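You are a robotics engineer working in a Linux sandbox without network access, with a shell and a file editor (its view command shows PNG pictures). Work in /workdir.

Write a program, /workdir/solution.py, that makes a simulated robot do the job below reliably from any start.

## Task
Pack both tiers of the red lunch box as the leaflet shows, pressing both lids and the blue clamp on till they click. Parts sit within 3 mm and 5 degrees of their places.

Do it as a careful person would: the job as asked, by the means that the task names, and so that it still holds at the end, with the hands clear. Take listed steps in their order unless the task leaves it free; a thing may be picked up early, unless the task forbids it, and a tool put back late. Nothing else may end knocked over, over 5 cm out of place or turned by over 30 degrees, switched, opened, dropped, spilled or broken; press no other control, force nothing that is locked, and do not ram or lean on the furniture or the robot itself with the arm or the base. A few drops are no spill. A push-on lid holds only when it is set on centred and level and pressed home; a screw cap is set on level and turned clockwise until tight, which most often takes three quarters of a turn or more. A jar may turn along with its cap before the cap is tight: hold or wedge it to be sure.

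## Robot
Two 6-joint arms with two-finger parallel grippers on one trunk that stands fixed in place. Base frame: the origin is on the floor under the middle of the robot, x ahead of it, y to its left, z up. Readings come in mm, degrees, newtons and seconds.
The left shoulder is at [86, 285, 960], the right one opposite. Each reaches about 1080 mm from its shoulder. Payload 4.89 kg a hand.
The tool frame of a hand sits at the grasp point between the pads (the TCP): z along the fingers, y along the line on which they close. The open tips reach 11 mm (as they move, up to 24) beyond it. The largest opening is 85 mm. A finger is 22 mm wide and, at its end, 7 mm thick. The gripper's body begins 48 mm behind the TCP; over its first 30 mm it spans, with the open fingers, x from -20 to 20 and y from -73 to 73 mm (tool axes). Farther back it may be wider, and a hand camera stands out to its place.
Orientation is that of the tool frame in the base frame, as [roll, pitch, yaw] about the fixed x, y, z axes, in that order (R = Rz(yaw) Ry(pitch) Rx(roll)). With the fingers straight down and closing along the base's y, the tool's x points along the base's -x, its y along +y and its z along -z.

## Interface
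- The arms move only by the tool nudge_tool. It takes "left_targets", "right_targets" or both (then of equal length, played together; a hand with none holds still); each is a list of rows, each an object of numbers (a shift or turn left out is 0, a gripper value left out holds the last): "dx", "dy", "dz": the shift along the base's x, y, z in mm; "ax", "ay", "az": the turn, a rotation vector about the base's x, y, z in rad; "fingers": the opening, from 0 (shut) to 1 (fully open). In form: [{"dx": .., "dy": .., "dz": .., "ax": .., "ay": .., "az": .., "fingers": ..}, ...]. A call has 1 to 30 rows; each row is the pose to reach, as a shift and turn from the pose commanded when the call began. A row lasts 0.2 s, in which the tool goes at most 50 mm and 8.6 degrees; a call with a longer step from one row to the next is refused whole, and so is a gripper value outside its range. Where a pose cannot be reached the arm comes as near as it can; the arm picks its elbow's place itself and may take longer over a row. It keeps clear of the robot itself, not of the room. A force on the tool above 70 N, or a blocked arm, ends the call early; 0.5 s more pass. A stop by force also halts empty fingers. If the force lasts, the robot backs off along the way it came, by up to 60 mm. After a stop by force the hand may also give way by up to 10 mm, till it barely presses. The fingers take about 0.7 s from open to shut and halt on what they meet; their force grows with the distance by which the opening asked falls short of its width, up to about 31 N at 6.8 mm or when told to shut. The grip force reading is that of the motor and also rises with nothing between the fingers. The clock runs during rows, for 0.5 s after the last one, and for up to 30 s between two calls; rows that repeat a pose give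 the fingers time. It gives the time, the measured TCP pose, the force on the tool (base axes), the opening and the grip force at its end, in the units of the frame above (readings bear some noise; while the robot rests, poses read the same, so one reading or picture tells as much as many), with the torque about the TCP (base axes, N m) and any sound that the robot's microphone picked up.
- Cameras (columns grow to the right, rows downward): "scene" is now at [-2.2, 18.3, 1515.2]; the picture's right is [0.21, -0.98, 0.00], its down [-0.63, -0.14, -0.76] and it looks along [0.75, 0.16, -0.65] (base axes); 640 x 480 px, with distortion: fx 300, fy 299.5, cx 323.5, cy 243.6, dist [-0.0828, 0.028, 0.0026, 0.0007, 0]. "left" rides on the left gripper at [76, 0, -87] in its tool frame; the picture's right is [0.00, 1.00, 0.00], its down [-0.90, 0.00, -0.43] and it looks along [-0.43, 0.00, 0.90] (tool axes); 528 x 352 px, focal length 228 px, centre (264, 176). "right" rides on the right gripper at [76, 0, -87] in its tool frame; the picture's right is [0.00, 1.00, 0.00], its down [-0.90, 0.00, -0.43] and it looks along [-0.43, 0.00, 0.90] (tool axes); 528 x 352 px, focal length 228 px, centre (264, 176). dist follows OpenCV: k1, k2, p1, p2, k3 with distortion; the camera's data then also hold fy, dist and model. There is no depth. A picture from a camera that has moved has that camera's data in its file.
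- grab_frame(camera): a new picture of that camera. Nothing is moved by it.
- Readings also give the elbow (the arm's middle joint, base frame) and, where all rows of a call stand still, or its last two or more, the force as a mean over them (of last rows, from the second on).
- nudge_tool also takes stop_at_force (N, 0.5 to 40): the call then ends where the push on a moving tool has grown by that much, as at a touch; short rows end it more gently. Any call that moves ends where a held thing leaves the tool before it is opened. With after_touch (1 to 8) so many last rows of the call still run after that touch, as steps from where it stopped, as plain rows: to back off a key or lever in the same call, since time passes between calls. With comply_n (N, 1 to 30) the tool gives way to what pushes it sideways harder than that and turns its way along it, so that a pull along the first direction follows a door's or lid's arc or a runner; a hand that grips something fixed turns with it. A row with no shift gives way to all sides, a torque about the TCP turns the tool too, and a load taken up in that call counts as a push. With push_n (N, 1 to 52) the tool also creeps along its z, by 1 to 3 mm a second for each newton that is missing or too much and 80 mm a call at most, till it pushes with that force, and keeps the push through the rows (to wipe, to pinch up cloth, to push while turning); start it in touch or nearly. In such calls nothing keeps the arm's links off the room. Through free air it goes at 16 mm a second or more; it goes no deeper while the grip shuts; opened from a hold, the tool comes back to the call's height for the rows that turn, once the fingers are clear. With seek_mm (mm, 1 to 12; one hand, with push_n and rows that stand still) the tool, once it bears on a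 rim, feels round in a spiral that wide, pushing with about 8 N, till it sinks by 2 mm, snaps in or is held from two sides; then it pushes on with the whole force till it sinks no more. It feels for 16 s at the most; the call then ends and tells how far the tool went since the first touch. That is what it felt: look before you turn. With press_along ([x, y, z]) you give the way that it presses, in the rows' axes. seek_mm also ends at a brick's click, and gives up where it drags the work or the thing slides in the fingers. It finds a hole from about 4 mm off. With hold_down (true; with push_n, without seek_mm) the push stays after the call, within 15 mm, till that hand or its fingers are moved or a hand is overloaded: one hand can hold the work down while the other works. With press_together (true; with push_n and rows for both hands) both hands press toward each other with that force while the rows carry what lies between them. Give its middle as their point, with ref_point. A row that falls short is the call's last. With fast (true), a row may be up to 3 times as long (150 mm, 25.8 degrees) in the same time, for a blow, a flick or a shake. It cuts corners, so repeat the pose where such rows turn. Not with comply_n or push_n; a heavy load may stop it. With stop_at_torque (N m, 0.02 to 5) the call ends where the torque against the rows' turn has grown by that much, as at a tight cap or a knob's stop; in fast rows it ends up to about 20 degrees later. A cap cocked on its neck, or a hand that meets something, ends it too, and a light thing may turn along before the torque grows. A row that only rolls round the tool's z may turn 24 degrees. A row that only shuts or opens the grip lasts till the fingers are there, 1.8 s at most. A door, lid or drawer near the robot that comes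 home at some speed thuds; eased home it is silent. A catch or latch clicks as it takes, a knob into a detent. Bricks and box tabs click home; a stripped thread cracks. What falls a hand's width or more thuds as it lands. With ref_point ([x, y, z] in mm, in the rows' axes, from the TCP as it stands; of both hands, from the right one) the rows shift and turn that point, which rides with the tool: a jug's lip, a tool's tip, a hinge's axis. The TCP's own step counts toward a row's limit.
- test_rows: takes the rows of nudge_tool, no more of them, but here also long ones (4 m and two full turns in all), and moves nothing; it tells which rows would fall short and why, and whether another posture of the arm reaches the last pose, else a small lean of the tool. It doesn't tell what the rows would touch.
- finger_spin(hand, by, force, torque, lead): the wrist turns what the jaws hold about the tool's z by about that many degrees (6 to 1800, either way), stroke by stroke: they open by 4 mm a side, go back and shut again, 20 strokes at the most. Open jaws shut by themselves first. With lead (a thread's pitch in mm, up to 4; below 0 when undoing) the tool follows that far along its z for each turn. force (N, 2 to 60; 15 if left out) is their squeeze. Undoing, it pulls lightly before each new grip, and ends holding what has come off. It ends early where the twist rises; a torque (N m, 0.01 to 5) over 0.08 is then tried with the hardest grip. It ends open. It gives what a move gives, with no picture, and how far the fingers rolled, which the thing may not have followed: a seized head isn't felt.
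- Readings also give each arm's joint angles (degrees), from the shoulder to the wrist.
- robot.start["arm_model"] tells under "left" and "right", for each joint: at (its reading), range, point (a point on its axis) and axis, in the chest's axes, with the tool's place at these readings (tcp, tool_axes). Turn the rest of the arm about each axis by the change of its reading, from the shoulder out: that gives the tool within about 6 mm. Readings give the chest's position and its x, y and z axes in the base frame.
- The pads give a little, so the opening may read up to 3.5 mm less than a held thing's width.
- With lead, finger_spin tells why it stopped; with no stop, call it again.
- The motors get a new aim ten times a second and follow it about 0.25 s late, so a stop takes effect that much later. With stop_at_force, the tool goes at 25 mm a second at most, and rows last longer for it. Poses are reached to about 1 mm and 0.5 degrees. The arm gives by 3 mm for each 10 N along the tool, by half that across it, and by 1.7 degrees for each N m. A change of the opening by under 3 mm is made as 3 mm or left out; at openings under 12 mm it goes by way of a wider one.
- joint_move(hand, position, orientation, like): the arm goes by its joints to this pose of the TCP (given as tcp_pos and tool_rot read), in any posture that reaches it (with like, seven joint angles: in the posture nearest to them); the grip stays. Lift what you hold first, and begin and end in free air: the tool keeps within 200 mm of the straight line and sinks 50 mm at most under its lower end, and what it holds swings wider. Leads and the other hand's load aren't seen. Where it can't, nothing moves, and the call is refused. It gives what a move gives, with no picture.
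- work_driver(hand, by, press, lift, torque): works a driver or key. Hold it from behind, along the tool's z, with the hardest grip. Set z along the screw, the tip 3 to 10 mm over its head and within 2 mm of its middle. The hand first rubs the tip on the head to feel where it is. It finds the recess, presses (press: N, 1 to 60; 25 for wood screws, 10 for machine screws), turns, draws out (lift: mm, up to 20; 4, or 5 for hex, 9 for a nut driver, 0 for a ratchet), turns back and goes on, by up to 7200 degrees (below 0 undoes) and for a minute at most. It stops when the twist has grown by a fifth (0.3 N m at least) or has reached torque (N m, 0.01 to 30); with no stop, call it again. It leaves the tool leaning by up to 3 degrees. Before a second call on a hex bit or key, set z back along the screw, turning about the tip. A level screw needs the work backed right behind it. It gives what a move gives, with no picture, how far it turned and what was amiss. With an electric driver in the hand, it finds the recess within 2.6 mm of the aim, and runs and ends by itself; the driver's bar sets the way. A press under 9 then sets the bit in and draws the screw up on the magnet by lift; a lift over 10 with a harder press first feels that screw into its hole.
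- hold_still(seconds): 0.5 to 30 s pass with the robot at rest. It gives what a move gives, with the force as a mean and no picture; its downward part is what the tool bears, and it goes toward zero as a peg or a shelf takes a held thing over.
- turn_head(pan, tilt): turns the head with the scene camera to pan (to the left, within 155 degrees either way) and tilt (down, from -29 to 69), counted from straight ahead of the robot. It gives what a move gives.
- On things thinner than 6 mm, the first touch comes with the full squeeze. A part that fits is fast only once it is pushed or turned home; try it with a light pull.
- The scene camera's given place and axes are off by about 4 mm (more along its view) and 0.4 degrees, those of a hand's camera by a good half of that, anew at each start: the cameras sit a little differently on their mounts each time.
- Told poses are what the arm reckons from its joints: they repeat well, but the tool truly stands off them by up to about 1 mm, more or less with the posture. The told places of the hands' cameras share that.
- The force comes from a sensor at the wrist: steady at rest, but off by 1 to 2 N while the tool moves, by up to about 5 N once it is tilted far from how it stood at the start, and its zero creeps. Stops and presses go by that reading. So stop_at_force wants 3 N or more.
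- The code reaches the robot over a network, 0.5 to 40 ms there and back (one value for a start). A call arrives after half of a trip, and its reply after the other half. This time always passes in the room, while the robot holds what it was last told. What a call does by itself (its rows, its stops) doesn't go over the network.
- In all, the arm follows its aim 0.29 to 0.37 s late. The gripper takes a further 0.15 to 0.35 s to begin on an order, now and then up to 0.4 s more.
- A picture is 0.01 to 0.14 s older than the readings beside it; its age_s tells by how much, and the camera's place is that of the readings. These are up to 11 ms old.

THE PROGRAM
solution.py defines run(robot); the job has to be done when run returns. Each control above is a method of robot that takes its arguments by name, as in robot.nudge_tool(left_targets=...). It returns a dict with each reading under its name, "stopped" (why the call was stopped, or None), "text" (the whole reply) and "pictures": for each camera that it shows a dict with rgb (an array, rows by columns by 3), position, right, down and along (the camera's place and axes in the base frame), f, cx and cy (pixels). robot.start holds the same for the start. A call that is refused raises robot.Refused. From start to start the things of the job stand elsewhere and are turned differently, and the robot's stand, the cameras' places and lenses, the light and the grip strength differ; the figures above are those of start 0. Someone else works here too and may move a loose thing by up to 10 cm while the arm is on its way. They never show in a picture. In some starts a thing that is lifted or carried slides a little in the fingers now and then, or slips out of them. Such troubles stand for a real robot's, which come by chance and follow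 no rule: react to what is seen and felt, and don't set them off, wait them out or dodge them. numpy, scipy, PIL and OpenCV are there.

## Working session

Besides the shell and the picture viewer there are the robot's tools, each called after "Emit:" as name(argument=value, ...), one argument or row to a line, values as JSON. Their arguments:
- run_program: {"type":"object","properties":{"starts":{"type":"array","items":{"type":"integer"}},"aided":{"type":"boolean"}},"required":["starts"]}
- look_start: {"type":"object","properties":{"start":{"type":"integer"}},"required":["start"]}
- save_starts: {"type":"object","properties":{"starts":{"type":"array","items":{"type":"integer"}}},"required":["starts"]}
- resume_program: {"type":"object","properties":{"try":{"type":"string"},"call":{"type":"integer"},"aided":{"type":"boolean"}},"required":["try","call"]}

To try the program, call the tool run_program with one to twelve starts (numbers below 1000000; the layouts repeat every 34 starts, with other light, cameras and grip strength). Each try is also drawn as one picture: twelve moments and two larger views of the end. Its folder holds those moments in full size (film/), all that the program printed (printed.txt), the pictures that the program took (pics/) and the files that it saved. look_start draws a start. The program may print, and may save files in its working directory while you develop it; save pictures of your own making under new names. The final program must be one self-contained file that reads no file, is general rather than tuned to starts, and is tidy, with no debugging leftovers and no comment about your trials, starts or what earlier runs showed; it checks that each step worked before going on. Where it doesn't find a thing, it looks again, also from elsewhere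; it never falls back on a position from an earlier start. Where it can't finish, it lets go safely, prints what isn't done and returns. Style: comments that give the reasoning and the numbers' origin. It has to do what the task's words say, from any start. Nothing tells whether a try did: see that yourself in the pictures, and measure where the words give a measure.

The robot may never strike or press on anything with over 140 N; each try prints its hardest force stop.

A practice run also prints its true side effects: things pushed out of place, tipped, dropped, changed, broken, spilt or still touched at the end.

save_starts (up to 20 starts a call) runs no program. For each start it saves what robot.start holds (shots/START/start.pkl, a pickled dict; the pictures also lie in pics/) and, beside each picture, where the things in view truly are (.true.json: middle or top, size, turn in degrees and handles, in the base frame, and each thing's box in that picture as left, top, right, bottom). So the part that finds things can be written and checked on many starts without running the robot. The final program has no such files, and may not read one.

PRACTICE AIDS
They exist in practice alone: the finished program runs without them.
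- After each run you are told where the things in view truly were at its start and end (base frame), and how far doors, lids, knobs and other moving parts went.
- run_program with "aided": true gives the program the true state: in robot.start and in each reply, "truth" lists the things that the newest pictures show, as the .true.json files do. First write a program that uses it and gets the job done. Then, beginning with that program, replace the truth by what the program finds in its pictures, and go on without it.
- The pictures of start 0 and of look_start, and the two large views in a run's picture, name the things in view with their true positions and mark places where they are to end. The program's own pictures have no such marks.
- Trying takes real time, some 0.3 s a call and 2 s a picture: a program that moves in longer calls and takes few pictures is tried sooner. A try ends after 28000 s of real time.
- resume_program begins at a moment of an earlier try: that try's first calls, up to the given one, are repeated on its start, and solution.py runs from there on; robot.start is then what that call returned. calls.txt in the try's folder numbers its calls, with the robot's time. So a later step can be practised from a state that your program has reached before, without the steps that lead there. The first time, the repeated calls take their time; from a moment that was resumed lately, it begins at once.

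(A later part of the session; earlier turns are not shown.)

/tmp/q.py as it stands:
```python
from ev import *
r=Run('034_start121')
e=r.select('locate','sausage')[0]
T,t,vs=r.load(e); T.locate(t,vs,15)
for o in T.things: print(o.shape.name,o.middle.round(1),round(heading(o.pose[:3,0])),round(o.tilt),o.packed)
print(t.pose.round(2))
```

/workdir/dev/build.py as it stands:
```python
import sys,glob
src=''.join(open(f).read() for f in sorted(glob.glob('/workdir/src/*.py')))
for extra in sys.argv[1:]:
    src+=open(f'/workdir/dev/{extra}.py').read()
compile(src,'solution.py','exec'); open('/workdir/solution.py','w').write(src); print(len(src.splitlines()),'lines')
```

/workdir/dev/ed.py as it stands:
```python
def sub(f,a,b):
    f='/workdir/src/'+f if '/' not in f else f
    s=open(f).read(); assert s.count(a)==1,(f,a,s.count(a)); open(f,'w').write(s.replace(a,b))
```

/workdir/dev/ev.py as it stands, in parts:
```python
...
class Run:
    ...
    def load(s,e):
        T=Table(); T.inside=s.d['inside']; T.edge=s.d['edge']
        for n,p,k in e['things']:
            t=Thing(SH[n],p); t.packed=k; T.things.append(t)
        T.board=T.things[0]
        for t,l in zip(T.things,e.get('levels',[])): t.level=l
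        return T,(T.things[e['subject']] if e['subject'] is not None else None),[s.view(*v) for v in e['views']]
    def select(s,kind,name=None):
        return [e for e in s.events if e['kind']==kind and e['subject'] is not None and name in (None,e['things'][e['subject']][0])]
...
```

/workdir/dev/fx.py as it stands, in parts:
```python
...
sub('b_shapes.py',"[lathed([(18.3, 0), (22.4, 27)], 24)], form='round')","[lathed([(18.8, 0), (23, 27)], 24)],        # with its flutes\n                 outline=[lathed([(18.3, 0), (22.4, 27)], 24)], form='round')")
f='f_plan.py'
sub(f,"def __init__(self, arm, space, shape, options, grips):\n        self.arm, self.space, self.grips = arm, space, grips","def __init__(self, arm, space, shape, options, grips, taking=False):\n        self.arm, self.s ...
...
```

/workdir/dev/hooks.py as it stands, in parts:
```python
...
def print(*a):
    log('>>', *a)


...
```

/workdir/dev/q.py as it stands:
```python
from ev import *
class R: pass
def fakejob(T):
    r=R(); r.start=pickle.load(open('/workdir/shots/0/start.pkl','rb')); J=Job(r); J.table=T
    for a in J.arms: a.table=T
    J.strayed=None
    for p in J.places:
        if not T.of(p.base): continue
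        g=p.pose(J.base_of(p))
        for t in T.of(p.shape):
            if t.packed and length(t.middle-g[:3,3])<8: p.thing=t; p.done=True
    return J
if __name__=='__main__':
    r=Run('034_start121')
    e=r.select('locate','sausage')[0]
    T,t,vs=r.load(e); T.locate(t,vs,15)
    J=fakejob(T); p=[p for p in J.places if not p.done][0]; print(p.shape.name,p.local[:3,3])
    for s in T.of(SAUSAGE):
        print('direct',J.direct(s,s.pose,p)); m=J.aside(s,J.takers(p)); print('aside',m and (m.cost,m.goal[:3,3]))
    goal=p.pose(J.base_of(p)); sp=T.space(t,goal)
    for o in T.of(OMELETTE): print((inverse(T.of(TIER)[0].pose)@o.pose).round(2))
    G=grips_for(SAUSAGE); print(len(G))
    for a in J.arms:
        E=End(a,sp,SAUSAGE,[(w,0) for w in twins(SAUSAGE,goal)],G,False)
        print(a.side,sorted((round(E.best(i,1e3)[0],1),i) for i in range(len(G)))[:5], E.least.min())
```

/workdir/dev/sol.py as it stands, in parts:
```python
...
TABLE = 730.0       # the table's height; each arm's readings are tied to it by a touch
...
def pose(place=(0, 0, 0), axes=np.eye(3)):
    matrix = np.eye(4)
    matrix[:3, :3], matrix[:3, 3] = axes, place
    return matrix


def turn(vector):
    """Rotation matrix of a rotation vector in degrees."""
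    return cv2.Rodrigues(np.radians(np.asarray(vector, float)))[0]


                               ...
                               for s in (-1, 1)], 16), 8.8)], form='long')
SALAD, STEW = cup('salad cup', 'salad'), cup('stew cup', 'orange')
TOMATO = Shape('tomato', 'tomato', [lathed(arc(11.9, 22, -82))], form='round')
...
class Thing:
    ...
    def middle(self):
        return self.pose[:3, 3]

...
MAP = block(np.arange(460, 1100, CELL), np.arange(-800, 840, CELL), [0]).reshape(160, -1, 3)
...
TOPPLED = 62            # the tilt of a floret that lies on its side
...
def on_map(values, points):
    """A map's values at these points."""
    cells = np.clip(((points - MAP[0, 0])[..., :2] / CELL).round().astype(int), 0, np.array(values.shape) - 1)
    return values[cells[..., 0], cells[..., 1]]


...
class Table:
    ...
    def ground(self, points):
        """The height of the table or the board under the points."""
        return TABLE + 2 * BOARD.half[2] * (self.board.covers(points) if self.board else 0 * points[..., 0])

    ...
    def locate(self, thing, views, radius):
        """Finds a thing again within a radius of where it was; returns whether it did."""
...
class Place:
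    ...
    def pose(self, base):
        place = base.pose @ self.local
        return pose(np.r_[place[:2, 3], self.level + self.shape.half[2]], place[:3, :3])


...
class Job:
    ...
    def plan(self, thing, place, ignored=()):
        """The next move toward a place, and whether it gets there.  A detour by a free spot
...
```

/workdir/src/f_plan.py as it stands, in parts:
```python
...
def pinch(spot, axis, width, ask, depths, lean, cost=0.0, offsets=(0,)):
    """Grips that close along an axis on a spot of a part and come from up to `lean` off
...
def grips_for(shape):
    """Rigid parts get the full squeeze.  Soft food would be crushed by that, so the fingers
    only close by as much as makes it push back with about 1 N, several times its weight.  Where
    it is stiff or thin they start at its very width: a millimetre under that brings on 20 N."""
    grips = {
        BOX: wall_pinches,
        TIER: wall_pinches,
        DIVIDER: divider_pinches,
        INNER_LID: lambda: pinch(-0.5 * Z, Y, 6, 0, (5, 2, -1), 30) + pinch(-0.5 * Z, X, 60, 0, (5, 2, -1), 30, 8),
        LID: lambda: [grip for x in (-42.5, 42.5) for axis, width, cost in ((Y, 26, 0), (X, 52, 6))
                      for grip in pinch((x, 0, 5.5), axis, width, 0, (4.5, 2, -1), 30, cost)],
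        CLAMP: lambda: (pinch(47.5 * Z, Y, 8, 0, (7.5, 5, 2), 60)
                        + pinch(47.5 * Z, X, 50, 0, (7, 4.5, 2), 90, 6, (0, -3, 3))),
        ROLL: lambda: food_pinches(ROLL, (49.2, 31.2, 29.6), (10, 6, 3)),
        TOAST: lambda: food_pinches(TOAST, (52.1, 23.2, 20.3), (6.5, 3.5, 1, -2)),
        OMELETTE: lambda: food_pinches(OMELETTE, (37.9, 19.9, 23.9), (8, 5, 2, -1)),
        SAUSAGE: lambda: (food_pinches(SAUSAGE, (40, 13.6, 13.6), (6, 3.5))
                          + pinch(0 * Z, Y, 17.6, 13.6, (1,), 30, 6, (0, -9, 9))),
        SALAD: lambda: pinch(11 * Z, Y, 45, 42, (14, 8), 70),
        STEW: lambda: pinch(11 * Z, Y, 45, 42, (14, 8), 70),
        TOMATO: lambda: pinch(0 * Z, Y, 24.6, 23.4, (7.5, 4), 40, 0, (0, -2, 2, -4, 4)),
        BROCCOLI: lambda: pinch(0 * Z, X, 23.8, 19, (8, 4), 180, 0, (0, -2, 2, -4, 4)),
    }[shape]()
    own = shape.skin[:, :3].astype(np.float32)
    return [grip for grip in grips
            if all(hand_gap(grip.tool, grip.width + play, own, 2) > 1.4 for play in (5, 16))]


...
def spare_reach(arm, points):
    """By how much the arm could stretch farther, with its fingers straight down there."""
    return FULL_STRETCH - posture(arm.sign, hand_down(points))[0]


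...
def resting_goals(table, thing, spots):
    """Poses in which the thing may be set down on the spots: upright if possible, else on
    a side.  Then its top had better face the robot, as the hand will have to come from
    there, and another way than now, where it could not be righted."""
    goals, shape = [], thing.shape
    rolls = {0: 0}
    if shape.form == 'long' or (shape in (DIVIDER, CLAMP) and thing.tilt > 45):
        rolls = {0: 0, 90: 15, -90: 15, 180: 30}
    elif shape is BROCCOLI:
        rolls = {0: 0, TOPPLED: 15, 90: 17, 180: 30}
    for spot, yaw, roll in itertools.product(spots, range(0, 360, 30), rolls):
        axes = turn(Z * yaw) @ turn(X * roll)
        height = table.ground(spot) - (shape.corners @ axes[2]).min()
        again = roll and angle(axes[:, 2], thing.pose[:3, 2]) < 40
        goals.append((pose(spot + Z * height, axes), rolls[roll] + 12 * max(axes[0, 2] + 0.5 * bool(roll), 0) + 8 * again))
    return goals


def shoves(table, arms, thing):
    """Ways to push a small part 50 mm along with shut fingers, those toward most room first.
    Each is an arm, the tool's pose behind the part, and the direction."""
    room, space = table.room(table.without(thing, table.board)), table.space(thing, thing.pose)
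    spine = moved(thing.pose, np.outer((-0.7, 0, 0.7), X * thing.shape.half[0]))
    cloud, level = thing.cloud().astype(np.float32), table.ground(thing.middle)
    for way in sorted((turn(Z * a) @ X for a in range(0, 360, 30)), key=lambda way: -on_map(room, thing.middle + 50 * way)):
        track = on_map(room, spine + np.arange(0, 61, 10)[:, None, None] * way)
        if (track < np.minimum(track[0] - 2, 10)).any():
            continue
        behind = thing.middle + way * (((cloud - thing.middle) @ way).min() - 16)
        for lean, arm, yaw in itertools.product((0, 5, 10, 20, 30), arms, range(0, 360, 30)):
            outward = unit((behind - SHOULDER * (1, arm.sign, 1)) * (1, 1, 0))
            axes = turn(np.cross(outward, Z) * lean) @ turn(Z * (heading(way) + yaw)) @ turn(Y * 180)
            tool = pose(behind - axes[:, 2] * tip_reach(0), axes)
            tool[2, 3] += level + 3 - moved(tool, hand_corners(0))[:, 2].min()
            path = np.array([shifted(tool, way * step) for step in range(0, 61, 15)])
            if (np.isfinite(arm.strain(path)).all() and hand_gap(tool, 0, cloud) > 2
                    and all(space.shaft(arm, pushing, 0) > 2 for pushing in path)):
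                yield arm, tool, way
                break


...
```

```bash
cd /workdir/dev && cat > e60.py <<'EOF'
from q import *
import time
r=Run('043_start160')
e=[e for e in r.select('locate','salad cup') if e['call']==567][0]
T,t,vs=r.load(e); T.locate(t,vs,15)
J=fakejob(T); p=[p for p in J.places if p.shape is SALAD][0]
for q in J.places[:J.places.index(p)]: q.done=True
print(t.pose.round(2), t.tilt)
z=t.middle[2]
def chain(t):
    out=[]
    for k in range(5):
        m,arr=J.plan(t,p)
        if not m: out.append('X'); break
        if arr: out.append('in'); break
        t.pose=m.goal; out.append('%d'%round(t.tilt))
    return '>'.join(out)
print(chain(t))
for x,y in ((967,-107),(1000,-150),(930,-110),(1000,-330),(700,-60),(960,30),(997,55)):
    res=[]
    for yaw in range(0,360,45):
        t.pose=pose((x,y,float(T.ground(np.array([x,y,0.])))+20.5),turn(Z*yaw)@turn(Y*80))
        res.append(chain(t))
    print(x,y,res)
EOF
time python e60.py
```

```text
[[   0.22   -0.02    0.98  967.09]
 [   0.65    0.74   -0.13 -106.79]
 [  -0.72    0.67    0.18  750.35]
 [   0.      0.      0.      1.  ]] 79.89792491178427
X
967 -107 ['X', 'X', 'X', '0>in', '0>in', '0>in', 'in', 'X']
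1000 -150 ['X', 'X', 'X', 'in', '0>in', '0>in', 'in', 'X']
930 -110 ['X', 'X', 'X', '0>in', 'X', '0>in', 'in', 'X']
1000 -330 ['X', 'X', '0>in', '0>in', '0>in', '0>in', '0>in', 'X']
700 -60 ['X', '0>in', '0>in', 'in', 'in', 'in', '0>in', 'in']
960 30 ['X', 'X', 'X', 'X', '0>in', '0>in', 'in', 'X']
997 55 ['X', 'X', 'X', '0>in', 'X', '0>in', 'X', 'X']
real	0m25.734s
user	0m30.995s
sys	0m1.291s
```

```bash
cd /workdir/dev && cat > p.py <<'EOF'
from ed import sub
sub('f_plan.py', "SALAD: lambda: pinch(11 * Z, Y, 45, 42, (14, 8), 70),", "SALAD: lambda: pinch(11 * Z, X, 45, 42, (14, 8), 120),")
sub('f_plan.py', "STEW: lambda: pinch(11 * Z, Y, 45, 42, (14, 8), 70),", "STEW: lambda: grips_for(SALAD),")
sub('f_plan.py', """        rolls = {0: 0, TOPPLED: 15, 90: 17, 180: 30}
""", """        rolls = {0: 0, TOPPLED: 15, 90: 17, 180: 30}
    elif shape in (SALAD, STEW) and thing.tilt > 45:
        rolls = {0: 0, 81: 15}      # the slope of its wall is 9 degrees
""")
sub('f_plan.py', """    \"\"\"Ways to push a small part 50 mm along with shut fingers, those toward most room first.
""", """    \"\"\"Ways to push a small part 50 mm along with shut fingers, toward room and easy reach first.
""")
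sub('f_plan.py', """    for way in sorted((turn(Z * a) @ X for a in range(0, 360, 30)), key=lambda way: -on_map(room, thing.middle + 50 * way)):
""", """    merit = np.minimum(room, 70) + np.minimum(np.max([spare_reach(arm, MAP + Z * (TABLE + 60)) for arm in arms], 0), 60)
    for way in sorted((turn(Z * a) @ X for a in range(0, 360, 30)), key=lambda way: -on_map(merit, thing.middle + 50 * way)):
""")
EOF
python p.py; python build.py hooks; time python e60.py
```

```text
2554 lines
[[   0.22   -0.02    0.98  967.09]
 [   0.65    0.74   -0.13 -106.79]
 [  -0.72    0.67    0.18  750.35]
 [   0.      0.      0.      1.  ]] 79.89792491178427
81>in
967 -107 ['81>in', '81>in', '81>0>in', '0>in', '0>in', '0>in', 'in', '81>0>in']
1000 -150 ['81>in', '81>in', '81>0>in', 'in', '0>in', '0>in', 'in', '81>in']
930 -110 ['81>in', '81>in', '81>0>in', '0>in', '81>0>in', '0>in', 'in', '81>0>in']
1000 -330 ['81>0>in', '81>0>in', '0>in', '0>in', '0>in', '0>in', '0>in', '81>0>in']
700 -60 ['81>in', '0>in', '0>in', 'in', 'in', 'in', '0>in', 'in']
960 30 ['81>0>in', '81>in', '81>0>in', '81>in', '0>in', '0>in', 'in', '81>81>in']
997 55 ['X', 'X', 'X', '0>in', 'X', '0>in', '81>0>in', '81>81>in']
real	0m51.729s
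user	1m1.910s
sys	0m1.783s
```

```bash
cd /workdir/runs && grep -h -E "locate (salad|stew) cup .* True" 03[0-9]_*/log.txt 04*/log.txt | grep -o "tilt [0-9]*/[0-9]*" | awk -F'/' '{print int($2/10)*10}' | sort -n | uniq -c; for d in 03[0-9]_* 04*; do grep -E "locate (salad|stew) cup" $d/log.txt | awk -F'/' -v d=$d '$NF>40{print d, $NF}' | head -1; done; ls -d 03[0-9]_* 04* | wc -l
```

```text
    300 0
     13 20
      4 30
     40 80
033_start116 80 
043_start160 80 
79grep: 030_start69/log.txt: No such file or directory
grep: 032_start102/log.txt: No such file or directory
grep: 035_start122/log.txt: No such file or directory
grep: 036_start122/log.txt: No such file or directory
grep: 037_start122/log.txt: No such file or directory
grep: 038_start122/log.txt: No such file or directory
grep: 039_start122/log.txt: No such file or directory
```

```bash
cd /workdir/runs; awk -F'[][]' '$2>=800 && $2<=880' 043_start165/log.txt | cut -c1-170 | head -30; echo; awk -F'[][]' '$2>=1012 && $2<=1200' 043_start159/log.txt | cut -c1-170 | head -60
```

```text
[809]   locate broccoli r15 True at [ 748.1 -121.2  754.1] s0.70 moved 1.0 err [-70.9 259.8  12.1] yaw 0.0 tilt 0/0 
[809] MOVE broccoli left -> place c6.9 g0.0 w24 lean 0>0 tilt 0>0
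[822]   close w23.8 True 21.2/10.4 21.2/10.3
[831]   follow upper tier s0.73 moved [-0.2  0.1  0. ] -0.16 err [-0.3 -0.2  0.2] yaw 0.2 tilt 0/0
[833]   let go at bottom 62.4 F [1.1 0.3 0.8] opening 21.2>27.8
[843]   follow upper tier s0.69 moved [0.5 0.6 0. ] 0.30 err [ 0.2 -0.6  0.2] yaw 0.4 tilt 0/0
[843]   locate broccoli r15 True at [897.1 153.8 805.8] s0.75 moved 1.3 err [ 78.1 534.8  63.8] yaw 0.0 tilt 0/0 
[843]   check broccoli ok [ 0.3 -0.3 -0. ] turn 0.0 TRUE [534.8  81.4  -0. ] tilt 0
[853]   locate broccoli r15 True at [ 818.7 -381.6  742.1] s0.69 moved 0.3 err [-0.3 -0.6  0.1] yaw 0.0 tilt 0/0 
[853] MOVE broccoli right -> [ 676.  -200.   754.1] c0.0 g0.0 w24 lean 0>0 tilt 0>0
[865]   close w23.8 True 22.1/11.5 22.1/11.2
[875]   let go at bottom 11.9 F [ 0.2 -0.7  0.1] opening 22.1>39.8

[1012]   locate broccoli r15 True at [ 747.9 -120.   754.1] s0.75 moved 0.8 (no truth) 
[1012] MOVE broccoli left -> place c6.7 g0.0 w24 lean 0>0 tilt 0>0
[1025]   close w23.8 True 21.6/5.9 21.6/5.8
[1034]   follow upper tier s0.79 moved [0.2 0.  0. ] -0.22 err [ 0.2 -1.   0. ] yaw 0.1 tilt 0/0
[1036]   let go at bottom 64.4 F [ 0.2 -0.7  0.9] opening 21.6>26.8
[1048]   follow upper tier s0.76 moved [-0.1  0.2 -0. ] 0.03 err [ 0.1 -0.7  0. ] yaw 0.1 tilt 0/0
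[1048]   locate broccoli r15 True at [854.4  80.6 805.8] s0.57 moved 0.9 (no truth) 
[1048]   check broccoli ok [-0.2 -0.7 -0. ] turn 0.0 
[1048]   check salad cup OFF [-2.4  0.  -0.7] turn 0.1 TRUE [-1.8  0.1 -0. ] tilt 0
[1048]   REOPEN salad cup s0.78
[1053]   follow upper tier s0.78 moved [ 0.1 -0.2 -0. ] 0.01 err [ 0.2 -1.  -0. ] yaw 0.1 tilt 0/0
[1053]   locate salad cup r15 True at [814.9 194.1 807.2] s0.71 moved 0.9 err [-0.1 -0.9  0.2] yaw 0.0 tilt 0/0 
[1053]   check salad cup OFF [-1.9 -0.1 -0. ] turn 0.0 TRUE [-1.8  0.1 -0. ] tilt 0
[1053] >> Trying again: the salad cup cannot be gripped.
[1060]   follow upper tier s0.76 moved [-0.1  0.1  0. ] -0.05 err [ 0.1 -0.9  0. ] yaw 0.1 tilt 0/0
[1060]   locate salad cup r15 True at [814.8 194.2 807.2] s0.75 moved 0.0 err [-0.2 -0.8  0.2] yaw 0.0 tilt 0/0 
[1060]   check salad cup OFF [-1.9 -0.1 -0. ] turn 0.0 TRUE [-1.8  0.1 -0. ] tilt 0
[1060] >> Trying again: the salad cup cannot be gripped.
[1067]   follow upper tier s0.71 moved [ 0.2 -0.   0. ] 0.03 err [ 0.3 -0.9  0. ] yaw 0.1 tilt 0/0
[1067]   locate salad cup r15 True at [815.  194.2 807.2] s0.74 moved 0.1 err [-0.  -0.8  0.2] yaw 0.0 tilt 0/0 
[1067]   check salad cup ok [-2.  -0.1 -0. ] turn 0.0 TRUE [-1.8  0.1 -0. ] tilt 0
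[1074]   locate tomato r15 True at [870.9 -83.1 752.8] s0.53 moved 0.5 err [-0.1 -0.1 -0.2] yaw 0.0 tilt 0/0 
[1074] MOVE tomato right -> [804.  -40.  752.8] c0.0 g0.0 w25 lean 0>0 tilt 0>0
[1103]   close w24.6 True 22.8/1.4 23.6/0.0 23.2/0.5 23.2/0.3 22.8/0.9
[1112]   let go at bottom 12.1 F [0.5 0.6 2.2] opening 22.8>40.6
[1122]   locate tomato r15 True at [803.3 -39.9 752.8] s0.58 moved 1.0 err [ 0.3  0.1 -0.2] yaw 0.0 tilt 0/0 
[1122] MOVE tomato left -> place c8.2 g0.3 w25 lean 0>0 tilt 0>0
[1153]   close w24.6 True 22.8/1.1 23.6/0.1 22.8/0.5 22.8/0.3 22.8/1.3
[1162]   follow upper tier s0.70 moved [-0.1  0.   0. ] -0.13 err [ 0.2 -0.9  0. ] yaw -0.0 tilt 0/0
[1164]   let go at bottom 63.9 F [-0.4 -0.3  1.3] opening 22.8>27.6
[1173]   follow upper tier s0.77 moved [ 0.1  0.2 -0. ] 0.24 err [ 0.3 -0.7  0. ] yaw 0.2 tilt 0/0
[1173]   locate tomato r15 True at [780.2 188.5 804.5] s0.60 moved 0.6 err [ 0.2 -0.5  0.5] yaw 0.0 tilt 0/0 
[1173]   check tomato ok [-0.4  1.  -0.1] turn 0.0 TRUE [-0.1  0.9 -0. ] tilt 0
[1173]   check stew cup OFF [ 2.3 -0.6 -0.3] turn 0.5 TRUE [ 1.8 -0.1 -0. ] tilt 0
[1173]   REOPEN stew cup s0.81
[1178]   follow upper tier s0.75 moved [-0.3  0.4  0. ] -0.22 err [ 0.  -0.4  0. ] yaw -0.0 tilt 0/0
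[1178]   locate stew cup r15 True at [818.7  74.3 807.2] s0.78 moved 0.4 err [-0.3 -0.7  0.2] yaw 0.0 tilt 0/0 
[1178]   check stew cup OFF [ 2.2 -0.4 -0. ] turn 0.0 TRUE [ 1.8 -0.1 -0. ] tilt 0
[1178] >> Trying again: the stew cup cannot be gripped.
[1184]   follow upper tier s0.71 moved [-0.1 -0.2  0. ] 0.08 err [-0.1 -0.5  0.1] yaw 0.1 tilt 0/0
[1184]   locate stew cup r15 True at [818.6  74.3 807.2] s0.85 moved 0.2 err [-0.4 -0.7  0.2] yaw 0.0 tilt 0/0 
[1184]   check stew cup OFF [ 2.  -0.5 -0. ] turn 0.0 TRUE [ 1.8 -0.1 -0. ] tilt 0
[1184] >> Trying again: the stew cup cannot be gripped.
[1190]   follow upper tier s0.66 moved [ 0.1  0.  -0. ] -0.04 err [-0.  -0.5  0.1] yaw 0.0 tilt 0/0
[1190]   locate stew cup r15 True at [818.6  74.4 807.2] s0.82 moved 0.1 err [-0.4 -0.6  0.2] yaw 0.0 tilt 0/0 
[1190]   check stew cup ok [ 1.9 -0.5 -0. ] turn 0.0 TRUE [ 1.8 -0.1 -0. ] tilt 0
[1198]   locate tomato r15 True at [ 814.8 -290.4  752.8] s0.56 moved 0.4 err [-0.2 -0.4 -0.2] yaw 0.0 tilt 0/0 
[1198] MOVE tomato right -> place c9.2 g0.3 w25 lean 0>0 tilt 0>0
```

Emit:
run_program(
  starts=[170,171,172,173,174,175,176,177,178,179,180,181],
  aided=true,
)

```text
start 170: the program ran to its end; ended at 2536 s after 1340 calls; force stops 0; side effects: none; picture: runs/044_start170/film.png
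truly, at the start (base frame, mm): lunch box middle [755.0, 228.0, 753.0], turned -175.0 degrees; box divider middle [579.0, 204.0, 747.0], turned -176.0 degrees; side dish tier middle [723.0, 380.0, 753.0], turned -1.0 degrees; rice roll middle [730.0, -286.0, 745.0], turned -9.0 degrees; rice roll middle [951.0, 115.0, 745.0], turned 38.0 degrees; rice roll middle [885.0, -261.0, 745.0], turned 135.0 degrees; sesame toast finger middle [689.0, 107.0, 746.0], turned 60.0 degrees; sesame toast finger middle [732.0, -66.0, 752.0], turned -127.0 degrees; salad cup middle [916.0, 242.0, 743.0], turned -135.0 degrees; stew cup middle [675.0, 9.0, 755.0], turned -78.0 degrees; omelette slice middle [880.0, 139.0, 740.0], turned 11.0 degrees; omelette slice middle [587.0, -143.0, 742.0], turned 82.0 degrees; small sausage middle [854.0, -108.0, 751.0], turned 169.0 degrees; small sausage middle [987.0, -218.0, 739.0], turned 43.0 degrees; cherry tomato middle [593.0, -211.0, 741.0], turned -22.0 degrees; cherry tomato middle [710.0, -169.0, 753.0], turned -171.0 degrees
truly, at the end (base frame, mm): lunch box middle [759.0, 229.0, 753.0], turned -176.0 degrees; side dish tier middle [758.0, 228.0, 808.0], turned 4.0 degrees; sealing lid middle [759.0, 229.0, 781.0], turned -176.0 degrees; lunch box lid middle [758.0, 228.0, 836.0], turned 4.0 degrees; lid clamp middle [759.0, 229.0, 803.0], turned 4.0 degrees
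[1339] >> The lunch box is packed and closed.

start 171: the program ran to its end; ended at 2976 s after 1261 calls; force stops 0; side effects: none; picture: runs/044_start171/film.png
truly, at the start (base frame, mm): lunch box middle [776.0, 144.0, 753.0], turned -94.0 degrees; box divider middle [657.0, 274.0, 747.0], turned 19.0 degrees; side dish tier middle [801.0, 335.0, 753.0], turned -4.0 degrees; rice roll middle [653.0, 72.0, 745.0], turned -70.0 degrees; rice roll middle [843.0, -230.0, 757.0], turned -137.0 degrees; rice roll middle [680.0, -23.0, 757.0], turned -58.0 degrees; sesame toast finger middle [640.0, -354.0, 740.0], turned 114.0 degrees; sesame toast finger middle [719.0, -363.0, 740.0], turned -26.0 degrees; salad cup middle [719.0, -150.0, 755.0], turned -2.0 degrees; stew cup middle [812.0, 2.0, 755.0], turned -17.0 degrees; omelette slice middle [689.0, -238.0, 754.0], turned -42.0 degrees; omelette slice middle [968.0, 200.0, 742.0], turned 3.0 degrees; small sausage middle [919.0, 108.0, 739.0], turned 143.0 degrees; small sausage middle [831.0, -348.0, 739.0], turned 135.0 degrees; cherry tomato middle [868.0, 42.0, 741.0], turned 83.0 degrees; cherry tomato middle [680.0, -354.0, 741.0], turned 180.0 degrees
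truly, at the end (base frame, mm): lunch box middle [776.0, 144.0, 753.0], turned -94.0 degrees; side dish tier middle [776.0, 145.0, 808.0], turned 86.0 degrees; salad cup middle [781.0, 202.0, 807.0], turned -10.0 degrees; stew cup middle [772.0, 86.0, 807.0], turned -28.0 degrees; omelette slice middle [788.0, 144.0, 805.0], turned 86.0 degrees; omelette slice middle [812.0, 142.0, 805.0], turned 86.0 degrees; small sausage middle [765.0, 146.0, 802.0], turned 86.0 degrees; small sausage middle [741.0, 147.0, 802.0], turned 86.0 degrees; cherry tomato middle [744.0, 202.0, 804.0], turned -25.0 degrees; cherry tomato middle [738.0, 88.0, 804.0], turned 153.0 degrees; broccoli floret middle [815.0, 197.0, 805.0], turned -119.0 degrees; broccoli floret middle [807.0, 88.0, 805.0], turned -167.0 degrees; sealing lid middle [776.0, 144.0, 781.0], turned 86.0 degrees; lunch box lid middle [940.0, 530.0, 741.0], turned -118.0 degrees; lid clamp middle [987.0, 357.0, 787.0], turned -28.0 degrees
[1260] >> Stopping: the tomato does not get into its place. Not done: tomato, red lid, clamp

start 172: the program ran to its end; ended at 1719 s after 924 calls; force stops 0; side effects: none; picture: runs/044_start172/film.png
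truly, at the start (base frame, mm): lunch box middle [774.0, 193.0, 753.0], turned -95.0 degrees; box divider middle [678.0, 362.0, 747.0], turned 21.0 degrees; side dish tier middle [803.0, 396.0, 753.0], turned 106.0 degrees; rice roll middle [921.0, 187.0, 745.0], turned -88.0 degrees; rice roll middle [799.0, 28.0, 757.0], turned 56.0 degrees; rice roll middle [702.0, -288.0, 745.0], turned -31.0 degrees; sesame toast finger middle [778.0, -300.0, 740.0], turned 108.0 degrees; sesame toast finger middle [630.0, -125.0, 752.0], turned 51.0 degrees; salad cup middle [656.0, 166.0, 743.0], turned -108.0 degrees; stew cup middle [929.0, -152.0, 751.0], turned 129.0 degrees; omelette slice middle [597.0, 97.0, 742.0], turned -9.0 degrees; omelette slice middle [964.0, 268.0, 742.0], turned 86.0 degrees; small sausage middle [905.0, 25.0, 751.0], turned -68.0 degrees; small sausage middle [596.0, -253.0, 739.0], turned 89.0 degrees; cherry tomato middle [595.0, -182.0, 741.0], turned -66.0 degrees; cherry tomato middle [871.0, -225.0, 753.0], turned 82.0 degrees
truly, at the end (base frame, mm): lunch box middle [774.0, 191.0, 753.0], turned -95.0 degrees; side dish tier middle [774.0, 191.0, 808.0], turned -95.0 degrees; sealing lid middle [774.0, 191.0, 781.0], turned -95.0 degrees; lunch box lid middle [774.0, 191.0, 836.0], turned -95.0 degrees; lid clamp middle [774.0, 191.0, 803.0], turned 85.0 degrees
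[923] >> The lunch box is packed and closed.

start 173: the program ran to its end; ended at 1800 s after 938 calls; force stops 0; side effects: none; picture: runs/044_start173/film.png
truly, at the start (base frame, mm): lunch box middle [815.0, -17.0, 753.0], turned -90.0 degrees; box divider middle [705.0, 67.0, 747.0], turned 172.0 degrees; side dish tier middle [690.0, 208.0, 753.0], turned 3.0 degrees; rice roll middle [965.0, -326.0, 745.0], turned -10.0 degrees; rice roll middle [650.0, -510.0, 745.0], turned 69.0 degrees; rice roll middle [865.0, -177.0, 757.0], turned 164.0 degrees; sesame toast finger middle [622.0, -398.0, 752.0], turned -177.0 degrees; sesame toast finger middle [587.0, -130.0, 740.0], turned -20.0 degrees; salad cup middle [596.0, -28.0, 743.0], turned -144.0 degrees; stew cup middle [847.0, -297.0, 755.0], turned 38.0 degrees; omelette slice middle [657.0, -68.0, 742.0], turned 83.0 degrees; omelette slice middle [960.0, -208.0, 742.0], turned -18.0 degrees; small sausage middle [890.0, -407.0, 751.0], turned -1.0 degrees; small sausage middle [757.0, -299.0, 751.0], turned -29.0 degrees; cherry tomato middle [730.0, -489.0, 741.0], turned -133.0 degrees; cherry tomato middle [810.0, -184.0, 753.0], turned 150.0 degrees
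truly, at the end (base frame, mm): lunch box middle [795.0, -17.0, 753.0], turned -90.0 degrees; side dish tier middle [795.0, -17.0, 808.0], turned -90.0 degrees; sealing lid middle [795.0, -17.0, 781.0], turned 90.0 degrees; lunch box lid middle [795.0, -17.0, 836.0], turned 90.0 degrees; lid clamp middle [795.0, -17.0, 803.0], turned 90.0 degrees
[937] >> The lunch box is packed and closed.

start 174: the program ran to its end; ended at 2157 s after 1160 calls; force stops 0; side effects: none; picture: runs/044_start174/film.png
truly, at the start (base frame, mm): lunch box middle [756.0, 77.0, 753.0], turned -90.0 degrees; box divider middle [643.0, 266.0, 747.0], turned -33.0 degrees; side dish tier middle [826.0, 297.0, 753.0], turned 12.0 degrees; rice roll middle [590.0, -34.0, 745.0], turned -1.0 degrees; rice roll middle [600.0, -383.0, 745.0], turned 60.0 degrees; rice roll middle [955.0, -256.0, 752.0], turned -89.0 degrees; sesame toast finger middle [742.0, -367.0, 748.0], turned -16.0 degrees; sesame toast finger middle [614.0, -138.0, 746.0], turned -147.0 degrees; salad cup middle [755.0, -176.0, 755.0], turned 102.0 degrees; stew cup middle [807.0, -365.0, 750.0], turned 174.0 degrees; omelette slice middle [590.0, 38.0, 742.0], turned 68.0 degrees; omelette slice middle [666.0, -268.0, 754.0], turned 21.0 degrees; small sausage middle [779.0, -100.0, 751.0], turned 56.0 degrees; small sausage middle [921.0, 122.0, 739.0], turned 9.0 degrees; cherry tomato middle [867.0, 42.0, 741.0], turned -164.0 degrees; cherry tomato middle [920.0, -324.0, 753.0], turned -128.0 degrees
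truly, at the end (base frame, mm): lunch box middle [757.0, 75.0, 753.0], turned -89.0 degrees; side dish tier middle [757.0, 75.0, 808.0], turned -89.0 degrees; sealing lid middle [757.0, 75.0, 781.0], turned 91.0 degrees; lunch box lid middle [757.0, 75.0, 836.0], turned -89.0 degrees; lid clamp middle [757.0, 75.0, 803.0], turned 90.0 degrees
[1159] >> The lunch box is packed and closed.

start 175: the program ran to its end; ended at 2090 s after 1111 calls; force stops 0; side effects: none; picture: runs/044_start175/film.png
truly, at the start (base frame, mm): lunch box middle [839.0, 143.0, 753.0], turned 179.0 degrees; box divider middle [620.0, 205.0, 747.0], turned -174.0 degrees; side dish tier middle [783.0, 353.0, 753.0], turned 129.0 degrees; rice roll middle [683.0, 197.0, 745.0], turned -114.0 degrees; rice roll middle [962.0, -221.0, 746.0], turned 24.0 degrees; rice roll middle [720.0, -200.0, 757.0], turned -92.0 degrees; sesame toast finger middle [633.0, 49.0, 745.0], turned -26.0 degrees; sesame toast finger middle [725.0, -322.0, 740.0], turned -67.0 degrees; salad cup middle [882.0, 29.0, 751.0], turned 170.0 degrees; stew cup middle [806.0, -333.0, 743.0], turned 1.0 degrees; omelette slice middle [818.0, -82.0, 754.0], turned 20.0 degrees; omelette slice middle [656.0, -281.0, 754.0], turned 144.0 degrees; small sausage middle [618.0, -203.0, 751.0], turned -147.0 degrees; small sausage middle [842.0, -264.0, 751.0], turned 0.0 degrees; cherry tomato middle [582.0, -288.0, 741.0], turned 37.0 degrees; cherry tomato middle [628.0, -74.0, 753.0], turned 16.0 degrees
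truly, at the end (base frame, mm): lunch box middle [841.0, 143.0, 753.0], turned 179.0 degrees; side dish tier middle [841.0, 143.0, 808.0], turned 179.0 degrees; sealing lid middle [841.0, 143.0, 781.0], turned 179.0 degrees; lunch box lid middle [841.0, 143.0, 836.0], turned 180.0 degrees; lid clamp middle [841.0, 143.0, 803.0], turned 180.0 degrees
[1110] >> The lunch box is packed and closed.

start 176: the program did not end by itself; ended at 671 s after 364 calls; force stops 0; side effects: none; picture: runs/044_start176/film.png
truly, at the start (base frame, mm): lunch box middle [758.0, 34.0, 753.0], turned -96.0 degrees; box divider middle [759.0, 321.0, 747.0], turned 43.0 degrees; side dish tier middle [771.0, 197.0, 753.0], turned 1.0 degrees; rice roll middle [886.0, 16.0, 745.0], turned -40.0 degrees; rice roll middle [699.0, -316.0, 757.0], turned 107.0 degrees; rice roll middle [868.0, -66.0, 752.0], turned 159.0 degrees; sesame toast finger middle [633.0, -41.0, 740.0], turned -62.0 degrees; sesame toast finger middle [601.0, -408.0, 741.0], turned -149.0 degrees; salad cup middle [646.0, -123.0, 755.0], turned 15.0 degrees; stew cup middle [784.0, -386.0, 755.0], turned -36.0 degrees; omelette slice middle [596.0, -216.0, 742.0], turned 64.0 degrees; omelette slice middle [627.0, 155.0, 742.0], turned 105.0 degrees; small sausage middle [857.0, -442.0, 739.0], turned -29.0 degrees; small sausage middle [970.0, -275.0, 739.0], turned -92.0 degrees; cherry tomato middle [973.0, -123.0, 741.0], turned -72.0 degrees; cherry tomato middle [900.0, -383.0, 753.0], turned -93.0 degrees
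truly, at the end (base frame, mm): lunch box middle [758.0, 34.0, 753.0], turned -96.0 degrees; box divider middle [755.0, 9.0, 751.0], turned 85.0 degrees; side dish tier middle [771.0, 197.0, 753.0], turned 1.0 degrees; rice roll middle [765.0, 99.0, 749.0], turned 84.0 degrees; rice roll middle [760.0, 64.0, 749.0], turned -96.0 degrees; rice roll middle [758.0, 29.0, 749.0], turned -96.0 degrees; sesame toast finger middle [755.0, -8.0, 744.0], turned 85.0 degrees; sesame toast finger middle [601.0, -408.0, 741.0], turned -149.0 degrees; salad cup middle [646.0, -123.0, 755.0], turned 15.0 degrees; stew cup middle [784.0, -386.0, 755.0], turned -36.0 degrees; omelette slice middle [596.0, -216.0, 742.0], turned 64.0 degrees; omelette slice middle [627.0, 155.0, 742.0], turned 105.0 degrees; small sausage middle [970.0, -275.0, 739.0], turned -92.0 degrees; cherry tomato middle [973.0, -123.0, 741.0], turned -72.0 degrees; cherry tomato middle [900.0, -383.0, 753.0], turned -93.0 degrees; broccoli floret middle [848.0, -133.0, 754.0], turned 155.0 degrees

start 177: the program ran to its end; ended at 2398 s after 1219 calls; force stops 0; side effects: none; picture: runs/044_start177/film.png
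truly, at the start (base frame, mm): lunch box middle [759.0, 107.0, 753.0], turned 105.0 degrees; box divider middle [943.0, 169.0, 747.0], turned 153.0 degrees; side dish tier middle [810.0, 296.0, 753.0], turned -3.0 degrees; rice roll middle [679.0, -109.0, 757.0], turned 95.0 degrees; rice roll middle [595.0, -309.0, 745.0], turned -179.0 degrees; rice roll middle [751.0, -90.0, 757.0], turned -109.0 degrees; sesame toast finger middle [782.0, -214.0, 752.0], turned -55.0 degrees; sesame toast finger middle [762.0, -387.0, 740.0], turned -49.0 degrees; salad cup middle [915.0, -200.0, 755.0], turned 3.0 degrees; stew cup middle [660.0, -343.0, 755.0], turned -16.0 degrees; omelette slice middle [854.0, -242.0, 754.0], turned 109.0 degrees; omelette slice middle [800.0, -6.0, 740.0], turned 12.0 degrees; small sausage middle [831.0, -310.0, 751.0], turned -164.0 degrees; small sausage middle [935.0, -289.0, 746.0], turned -155.0 degrees; cherry tomato middle [593.0, -47.0, 741.0], turned 35.0 degrees; cherry tomato middle [877.0, -382.0, 742.0], turned 109.0 degrees
truly, at the end (base frame, mm): lunch box middle [757.0, 105.0, 753.0], turned 104.0 degrees; side dish tier middle [756.0, 105.0, 808.0], turned -76.0 degrees; sealing lid middle [757.0, 105.0, 781.0], turned 105.0 degrees; lunch box lid middle [756.0, 105.0, 836.0], turned -76.0 degrees; lid clamp middle [757.0, 105.0, 803.0], turned 105.0 degrees
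[1218] >> The lunch box is packed and closed.

start 178: the program ran to its end; ended at 2135 s after 1151 calls; force stops 0; side effects: none; picture: runs/044_start178/film.png
truly, at the start (base frame, mm): lunch box middle [776.0, 193.0, 753.0], turned -69.0 degrees; box divider middle [927.0, 283.0, 747.0], turned -83.0 degrees; side dish tier middle [758.0, 436.0, 753.0], turned -5.0 degrees; rice roll middle [767.0, 28.0, 757.0], turned -106.0 degrees; rice roll middle [619.0, 219.0, 745.0], turned -65.0 degrees; rice roll middle [657.0, -96.0, 757.0], turned -19.0 degrees; sesame toast finger middle [673.0, -300.0, 740.0], turned 83.0 degrees; sesame toast finger middle [612.0, -190.0, 741.0], turned -18.0 degrees; salad cup middle [934.0, -120.0, 755.0], turned 114.0 degrees; stew cup middle [636.0, 100.0, 743.0], turned -173.0 degrees; omelette slice middle [806.0, -33.0, 754.0], turned 166.0 degrees; omelette slice middle [632.0, 309.0, 742.0], turned -46.0 degrees; small sausage middle [936.0, -266.0, 746.0], turned -71.0 degrees; small sausage middle [928.0, -18.0, 751.0], turned 116.0 degrees; cherry tomato middle [840.0, 27.0, 753.0], turned 87.0 degrees; cherry tomato middle [770.0, -182.0, 753.0], turned -34.0 degrees
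truly, at the end (base frame, mm): lunch box middle [777.0, 193.0, 753.0], turned -69.0 degrees; side dish tier middle [778.0, 192.0, 808.0], turned 110.0 degrees; sealing lid middle [777.0, 193.0, 781.0], turned 110.0 degrees; lunch box lid middle [778.0, 192.0, 836.0], turned 110.0 degrees; lid clamp middle [777.0, 193.0, 803.0], turned -70.0 degrees
[1150] >> The lunch box is packed and closed.

start 179: the program ran to its end; ended at 1985 s after 1043 calls; force stops 0; side effects: none; picture: runs/044_start179/film.png
truly, at the start (base frame, mm): lunch box middle [786.0, 86.0, 753.0], turned -152.0 degrees; box divider middle [618.0, 160.0, 747.0], turned 31.0 degrees; side dish tier middle [777.0, 267.0, 753.0], turned 6.0 degrees; rice roll middle [830.0, -226.0, 757.0], turned 161.0 degrees; rice roll middle [618.0, -62.0, 757.0], turned 113.0 degrees; rice roll middle [966.0, -59.0, 745.0], turned 75.0 degrees; sesame toast finger middle [685.0, -329.0, 752.0], turned 13.0 degrees; sesame toast finger middle [715.0, -139.0, 752.0], turned -149.0 degrees; salad cup middle [930.0, 187.0, 743.0], turned -165.0 degrees; stew cup middle [787.0, -139.0, 755.0], turned -79.0 degrees; omelette slice middle [607.0, 41.0, 742.0], turned -4.0 degrees; omelette slice middle [624.0, -304.0, 754.0], turned -37.0 degrees; small sausage middle [907.0, -336.0, 751.0], turned -104.0 degrees; small sausage middle [966.0, -135.0, 739.0], turned -56.0 degrees; cherry tomato middle [734.0, -395.0, 741.0], turned -43.0 degrees; cherry tomato middle [642.0, -376.0, 741.0], turned 39.0 degrees
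truly, at the end (base frame, mm): lunch box middle [787.0, 86.0, 753.0], turned -152.0 degrees; side dish tier middle [787.0, 86.0, 808.0], turned 28.0 degrees; sealing lid middle [787.0, 86.0, 781.0], turned -152.0 degrees; lunch box lid middle [787.0, 86.0, 836.0], turned 28.0 degrees; lid clamp middle [787.0, 86.0, 803.0], turned -152.0 degrees
[1042] >> The lunch box is packed and closed.

start 180: the program ran to its end; ended at 2066 s after 1091 calls; force stops 0; side effects: none; picture: runs/044_start180/film.png
truly, at the start (base frame, mm): lunch box middle [775.0, 219.0, 753.0], turned -89.0 degrees; box divider middle [938.0, 173.0, 747.0], turned -107.0 degrees; side dish tier middle [831.0, 389.0, 753.0], turned 1.0 degrees; rice roll middle [963.0, 53.0, 745.0], turned 102.0 degrees; rice roll middle [650.0, -303.0, 745.0], turned -84.0 degrees; rice roll middle [700.0, -112.0, 757.0], turned 156.0 degrees; sesame toast finger middle [663.0, 83.0, 752.0], turned 73.0 degrees; sesame toast finger middle [918.0, -113.0, 747.0], turned -72.0 degrees; salad cup middle [602.0, 179.0, 743.0], turned 101.0 degrees; stew cup middle [782.0, -39.0, 755.0], turned -115.0 degrees; omelette slice middle [634.0, 258.0, 742.0], turned 177.0 degrees; omelette slice middle [775.0, 80.0, 754.0], turned 168.0 degrees; small sausage middle [681.0, 167.0, 739.0], turned 104.0 degrees; small sausage middle [861.0, -260.0, 739.0], turned 136.0 degrees; cherry tomato middle [583.0, 105.0, 741.0], turned -114.0 degrees; cherry tomato middle [885.0, -179.0, 753.0], turned -6.0 degrees
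truly, at the end (base frame, mm): lunch box middle [776.0, 220.0, 753.0], turned -89.0 degrees; side dish tier middle [776.0, 220.0, 808.0], turned -89.0 degrees; sealing lid middle [776.0, 220.0, 781.0], turned -89.0 degrees; lunch box lid middle [776.0, 220.0, 836.0], turned -89.0 degrees; lid clamp middle [776.0, 220.0, 803.0], turned -89.0 degrees
[1090] >> The lunch box is packed and closed.

start 181: the program ran to its end; ended at 2026 s after 1067 calls; force stops 0; side effects: none; picture: runs/044_start181/film.png
truly, at the start (base frame, mm): lunch box middle [790.0, 123.0, 753.0], turned 179.0 degrees; box divider middle [636.0, 271.0, 747.0], turned 95.0 degrees; side dish tier middle [804.0, 346.0, 753.0], turned 2.0 degrees; rice roll middle [627.0, -152.0, 757.0], turned -143.0 degrees; rice roll middle [844.0, -174.0, 757.0], turned 147.0 degrees; rice roll middle [620.0, 41.0, 750.0], turned -168.0 degrees; sesame toast finger middle [915.0, -122.0, 752.0], turned -153.0 degrees; sesame toast finger middle [835.0, -345.0, 740.0], turned 41.0 degrees; salad cup middle [925.0, 132.0, 743.0], turned -163.0 degrees; stew cup middle [857.0, -38.0, 755.0], turned 96.0 degrees; omelette slice middle [593.0, 121.0, 742.0], turned 30.0 degrees; omelette slice middle [651.0, -253.0, 754.0], turned 108.0 degrees; small sausage middle [933.0, 30.0, 739.0], turned -98.0 degrees; small sausage middle [604.0, 206.0, 739.0], turned -49.0 degrees; cherry tomato middle [713.0, -328.0, 741.0], turned 146.0 degrees; cherry tomato middle [622.0, -351.0, 741.0], turned 16.0 degrees
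truly, at the end (base frame, mm): lunch box middle [793.0, 122.0, 753.0], turned -180.0 degrees; side dish tier middle [793.0, 122.0, 808.0], turned 0.0 degrees; sealing lid middle [793.0, 122.0, 781.0], turned -180.0 degrees; lunch box lid middle [793.0, 122.0, 836.0], turned 0.0 degrees; lid clamp middle [793.0, 122.0, 803.0], turned 1.0 degrees
[1066] >> The lunch box is packed and closed.
```

```bash
cd /workdir/runs; tail -25 044_start176/printed.txt | cut -c1-200; tail -8 044_start176/log.txt | cut -c1-170; tail -3 044_start176/calls.txt | cut -c1-200
```

```text
[328] MOVE toast finger left -> place c3.2 g1.0 w53 lean 0>0 tilt 0>0
[339]   close w53.3 True 52.0/0.7 52.0/0.9
[339]   correct by [-0.1 -1.7 -0. ] 1.2
[342]   let go at bottom 5.1 F [-0.7 -1.2 -1. ] opening 52.0>61.3
[353]   follow lunch box s0.58 moved [-0.2  0.1 -0. ] 0.08 err [-0.4  0.9 -0. ] yaw 0.4 tilt 0/0
[353]   locate toast finger r15 True at [754.7  -7.4 743.7] s0.61 moved 1.2 err [-0.3  0.6 -0.3] yaw -0.2 tilt 0/0 ses 0.96
[353]   check toast finger ok [ 0.7  1.2 -0. ] turn 0.4 TRUE [ 0.4  1.4 -0. ] tilt 0
[364]   locate toast finger r15 True at [ 601.7 -407.4  741.4] s0.69 moved 0.8 err [0.7 0.6 0.4] yaw 0.5 tilt 90/90 ses 0.75
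362 669.3 s nudge_tool
363 671.5 s nudge_tool
364 671.5 s grab_frame
```

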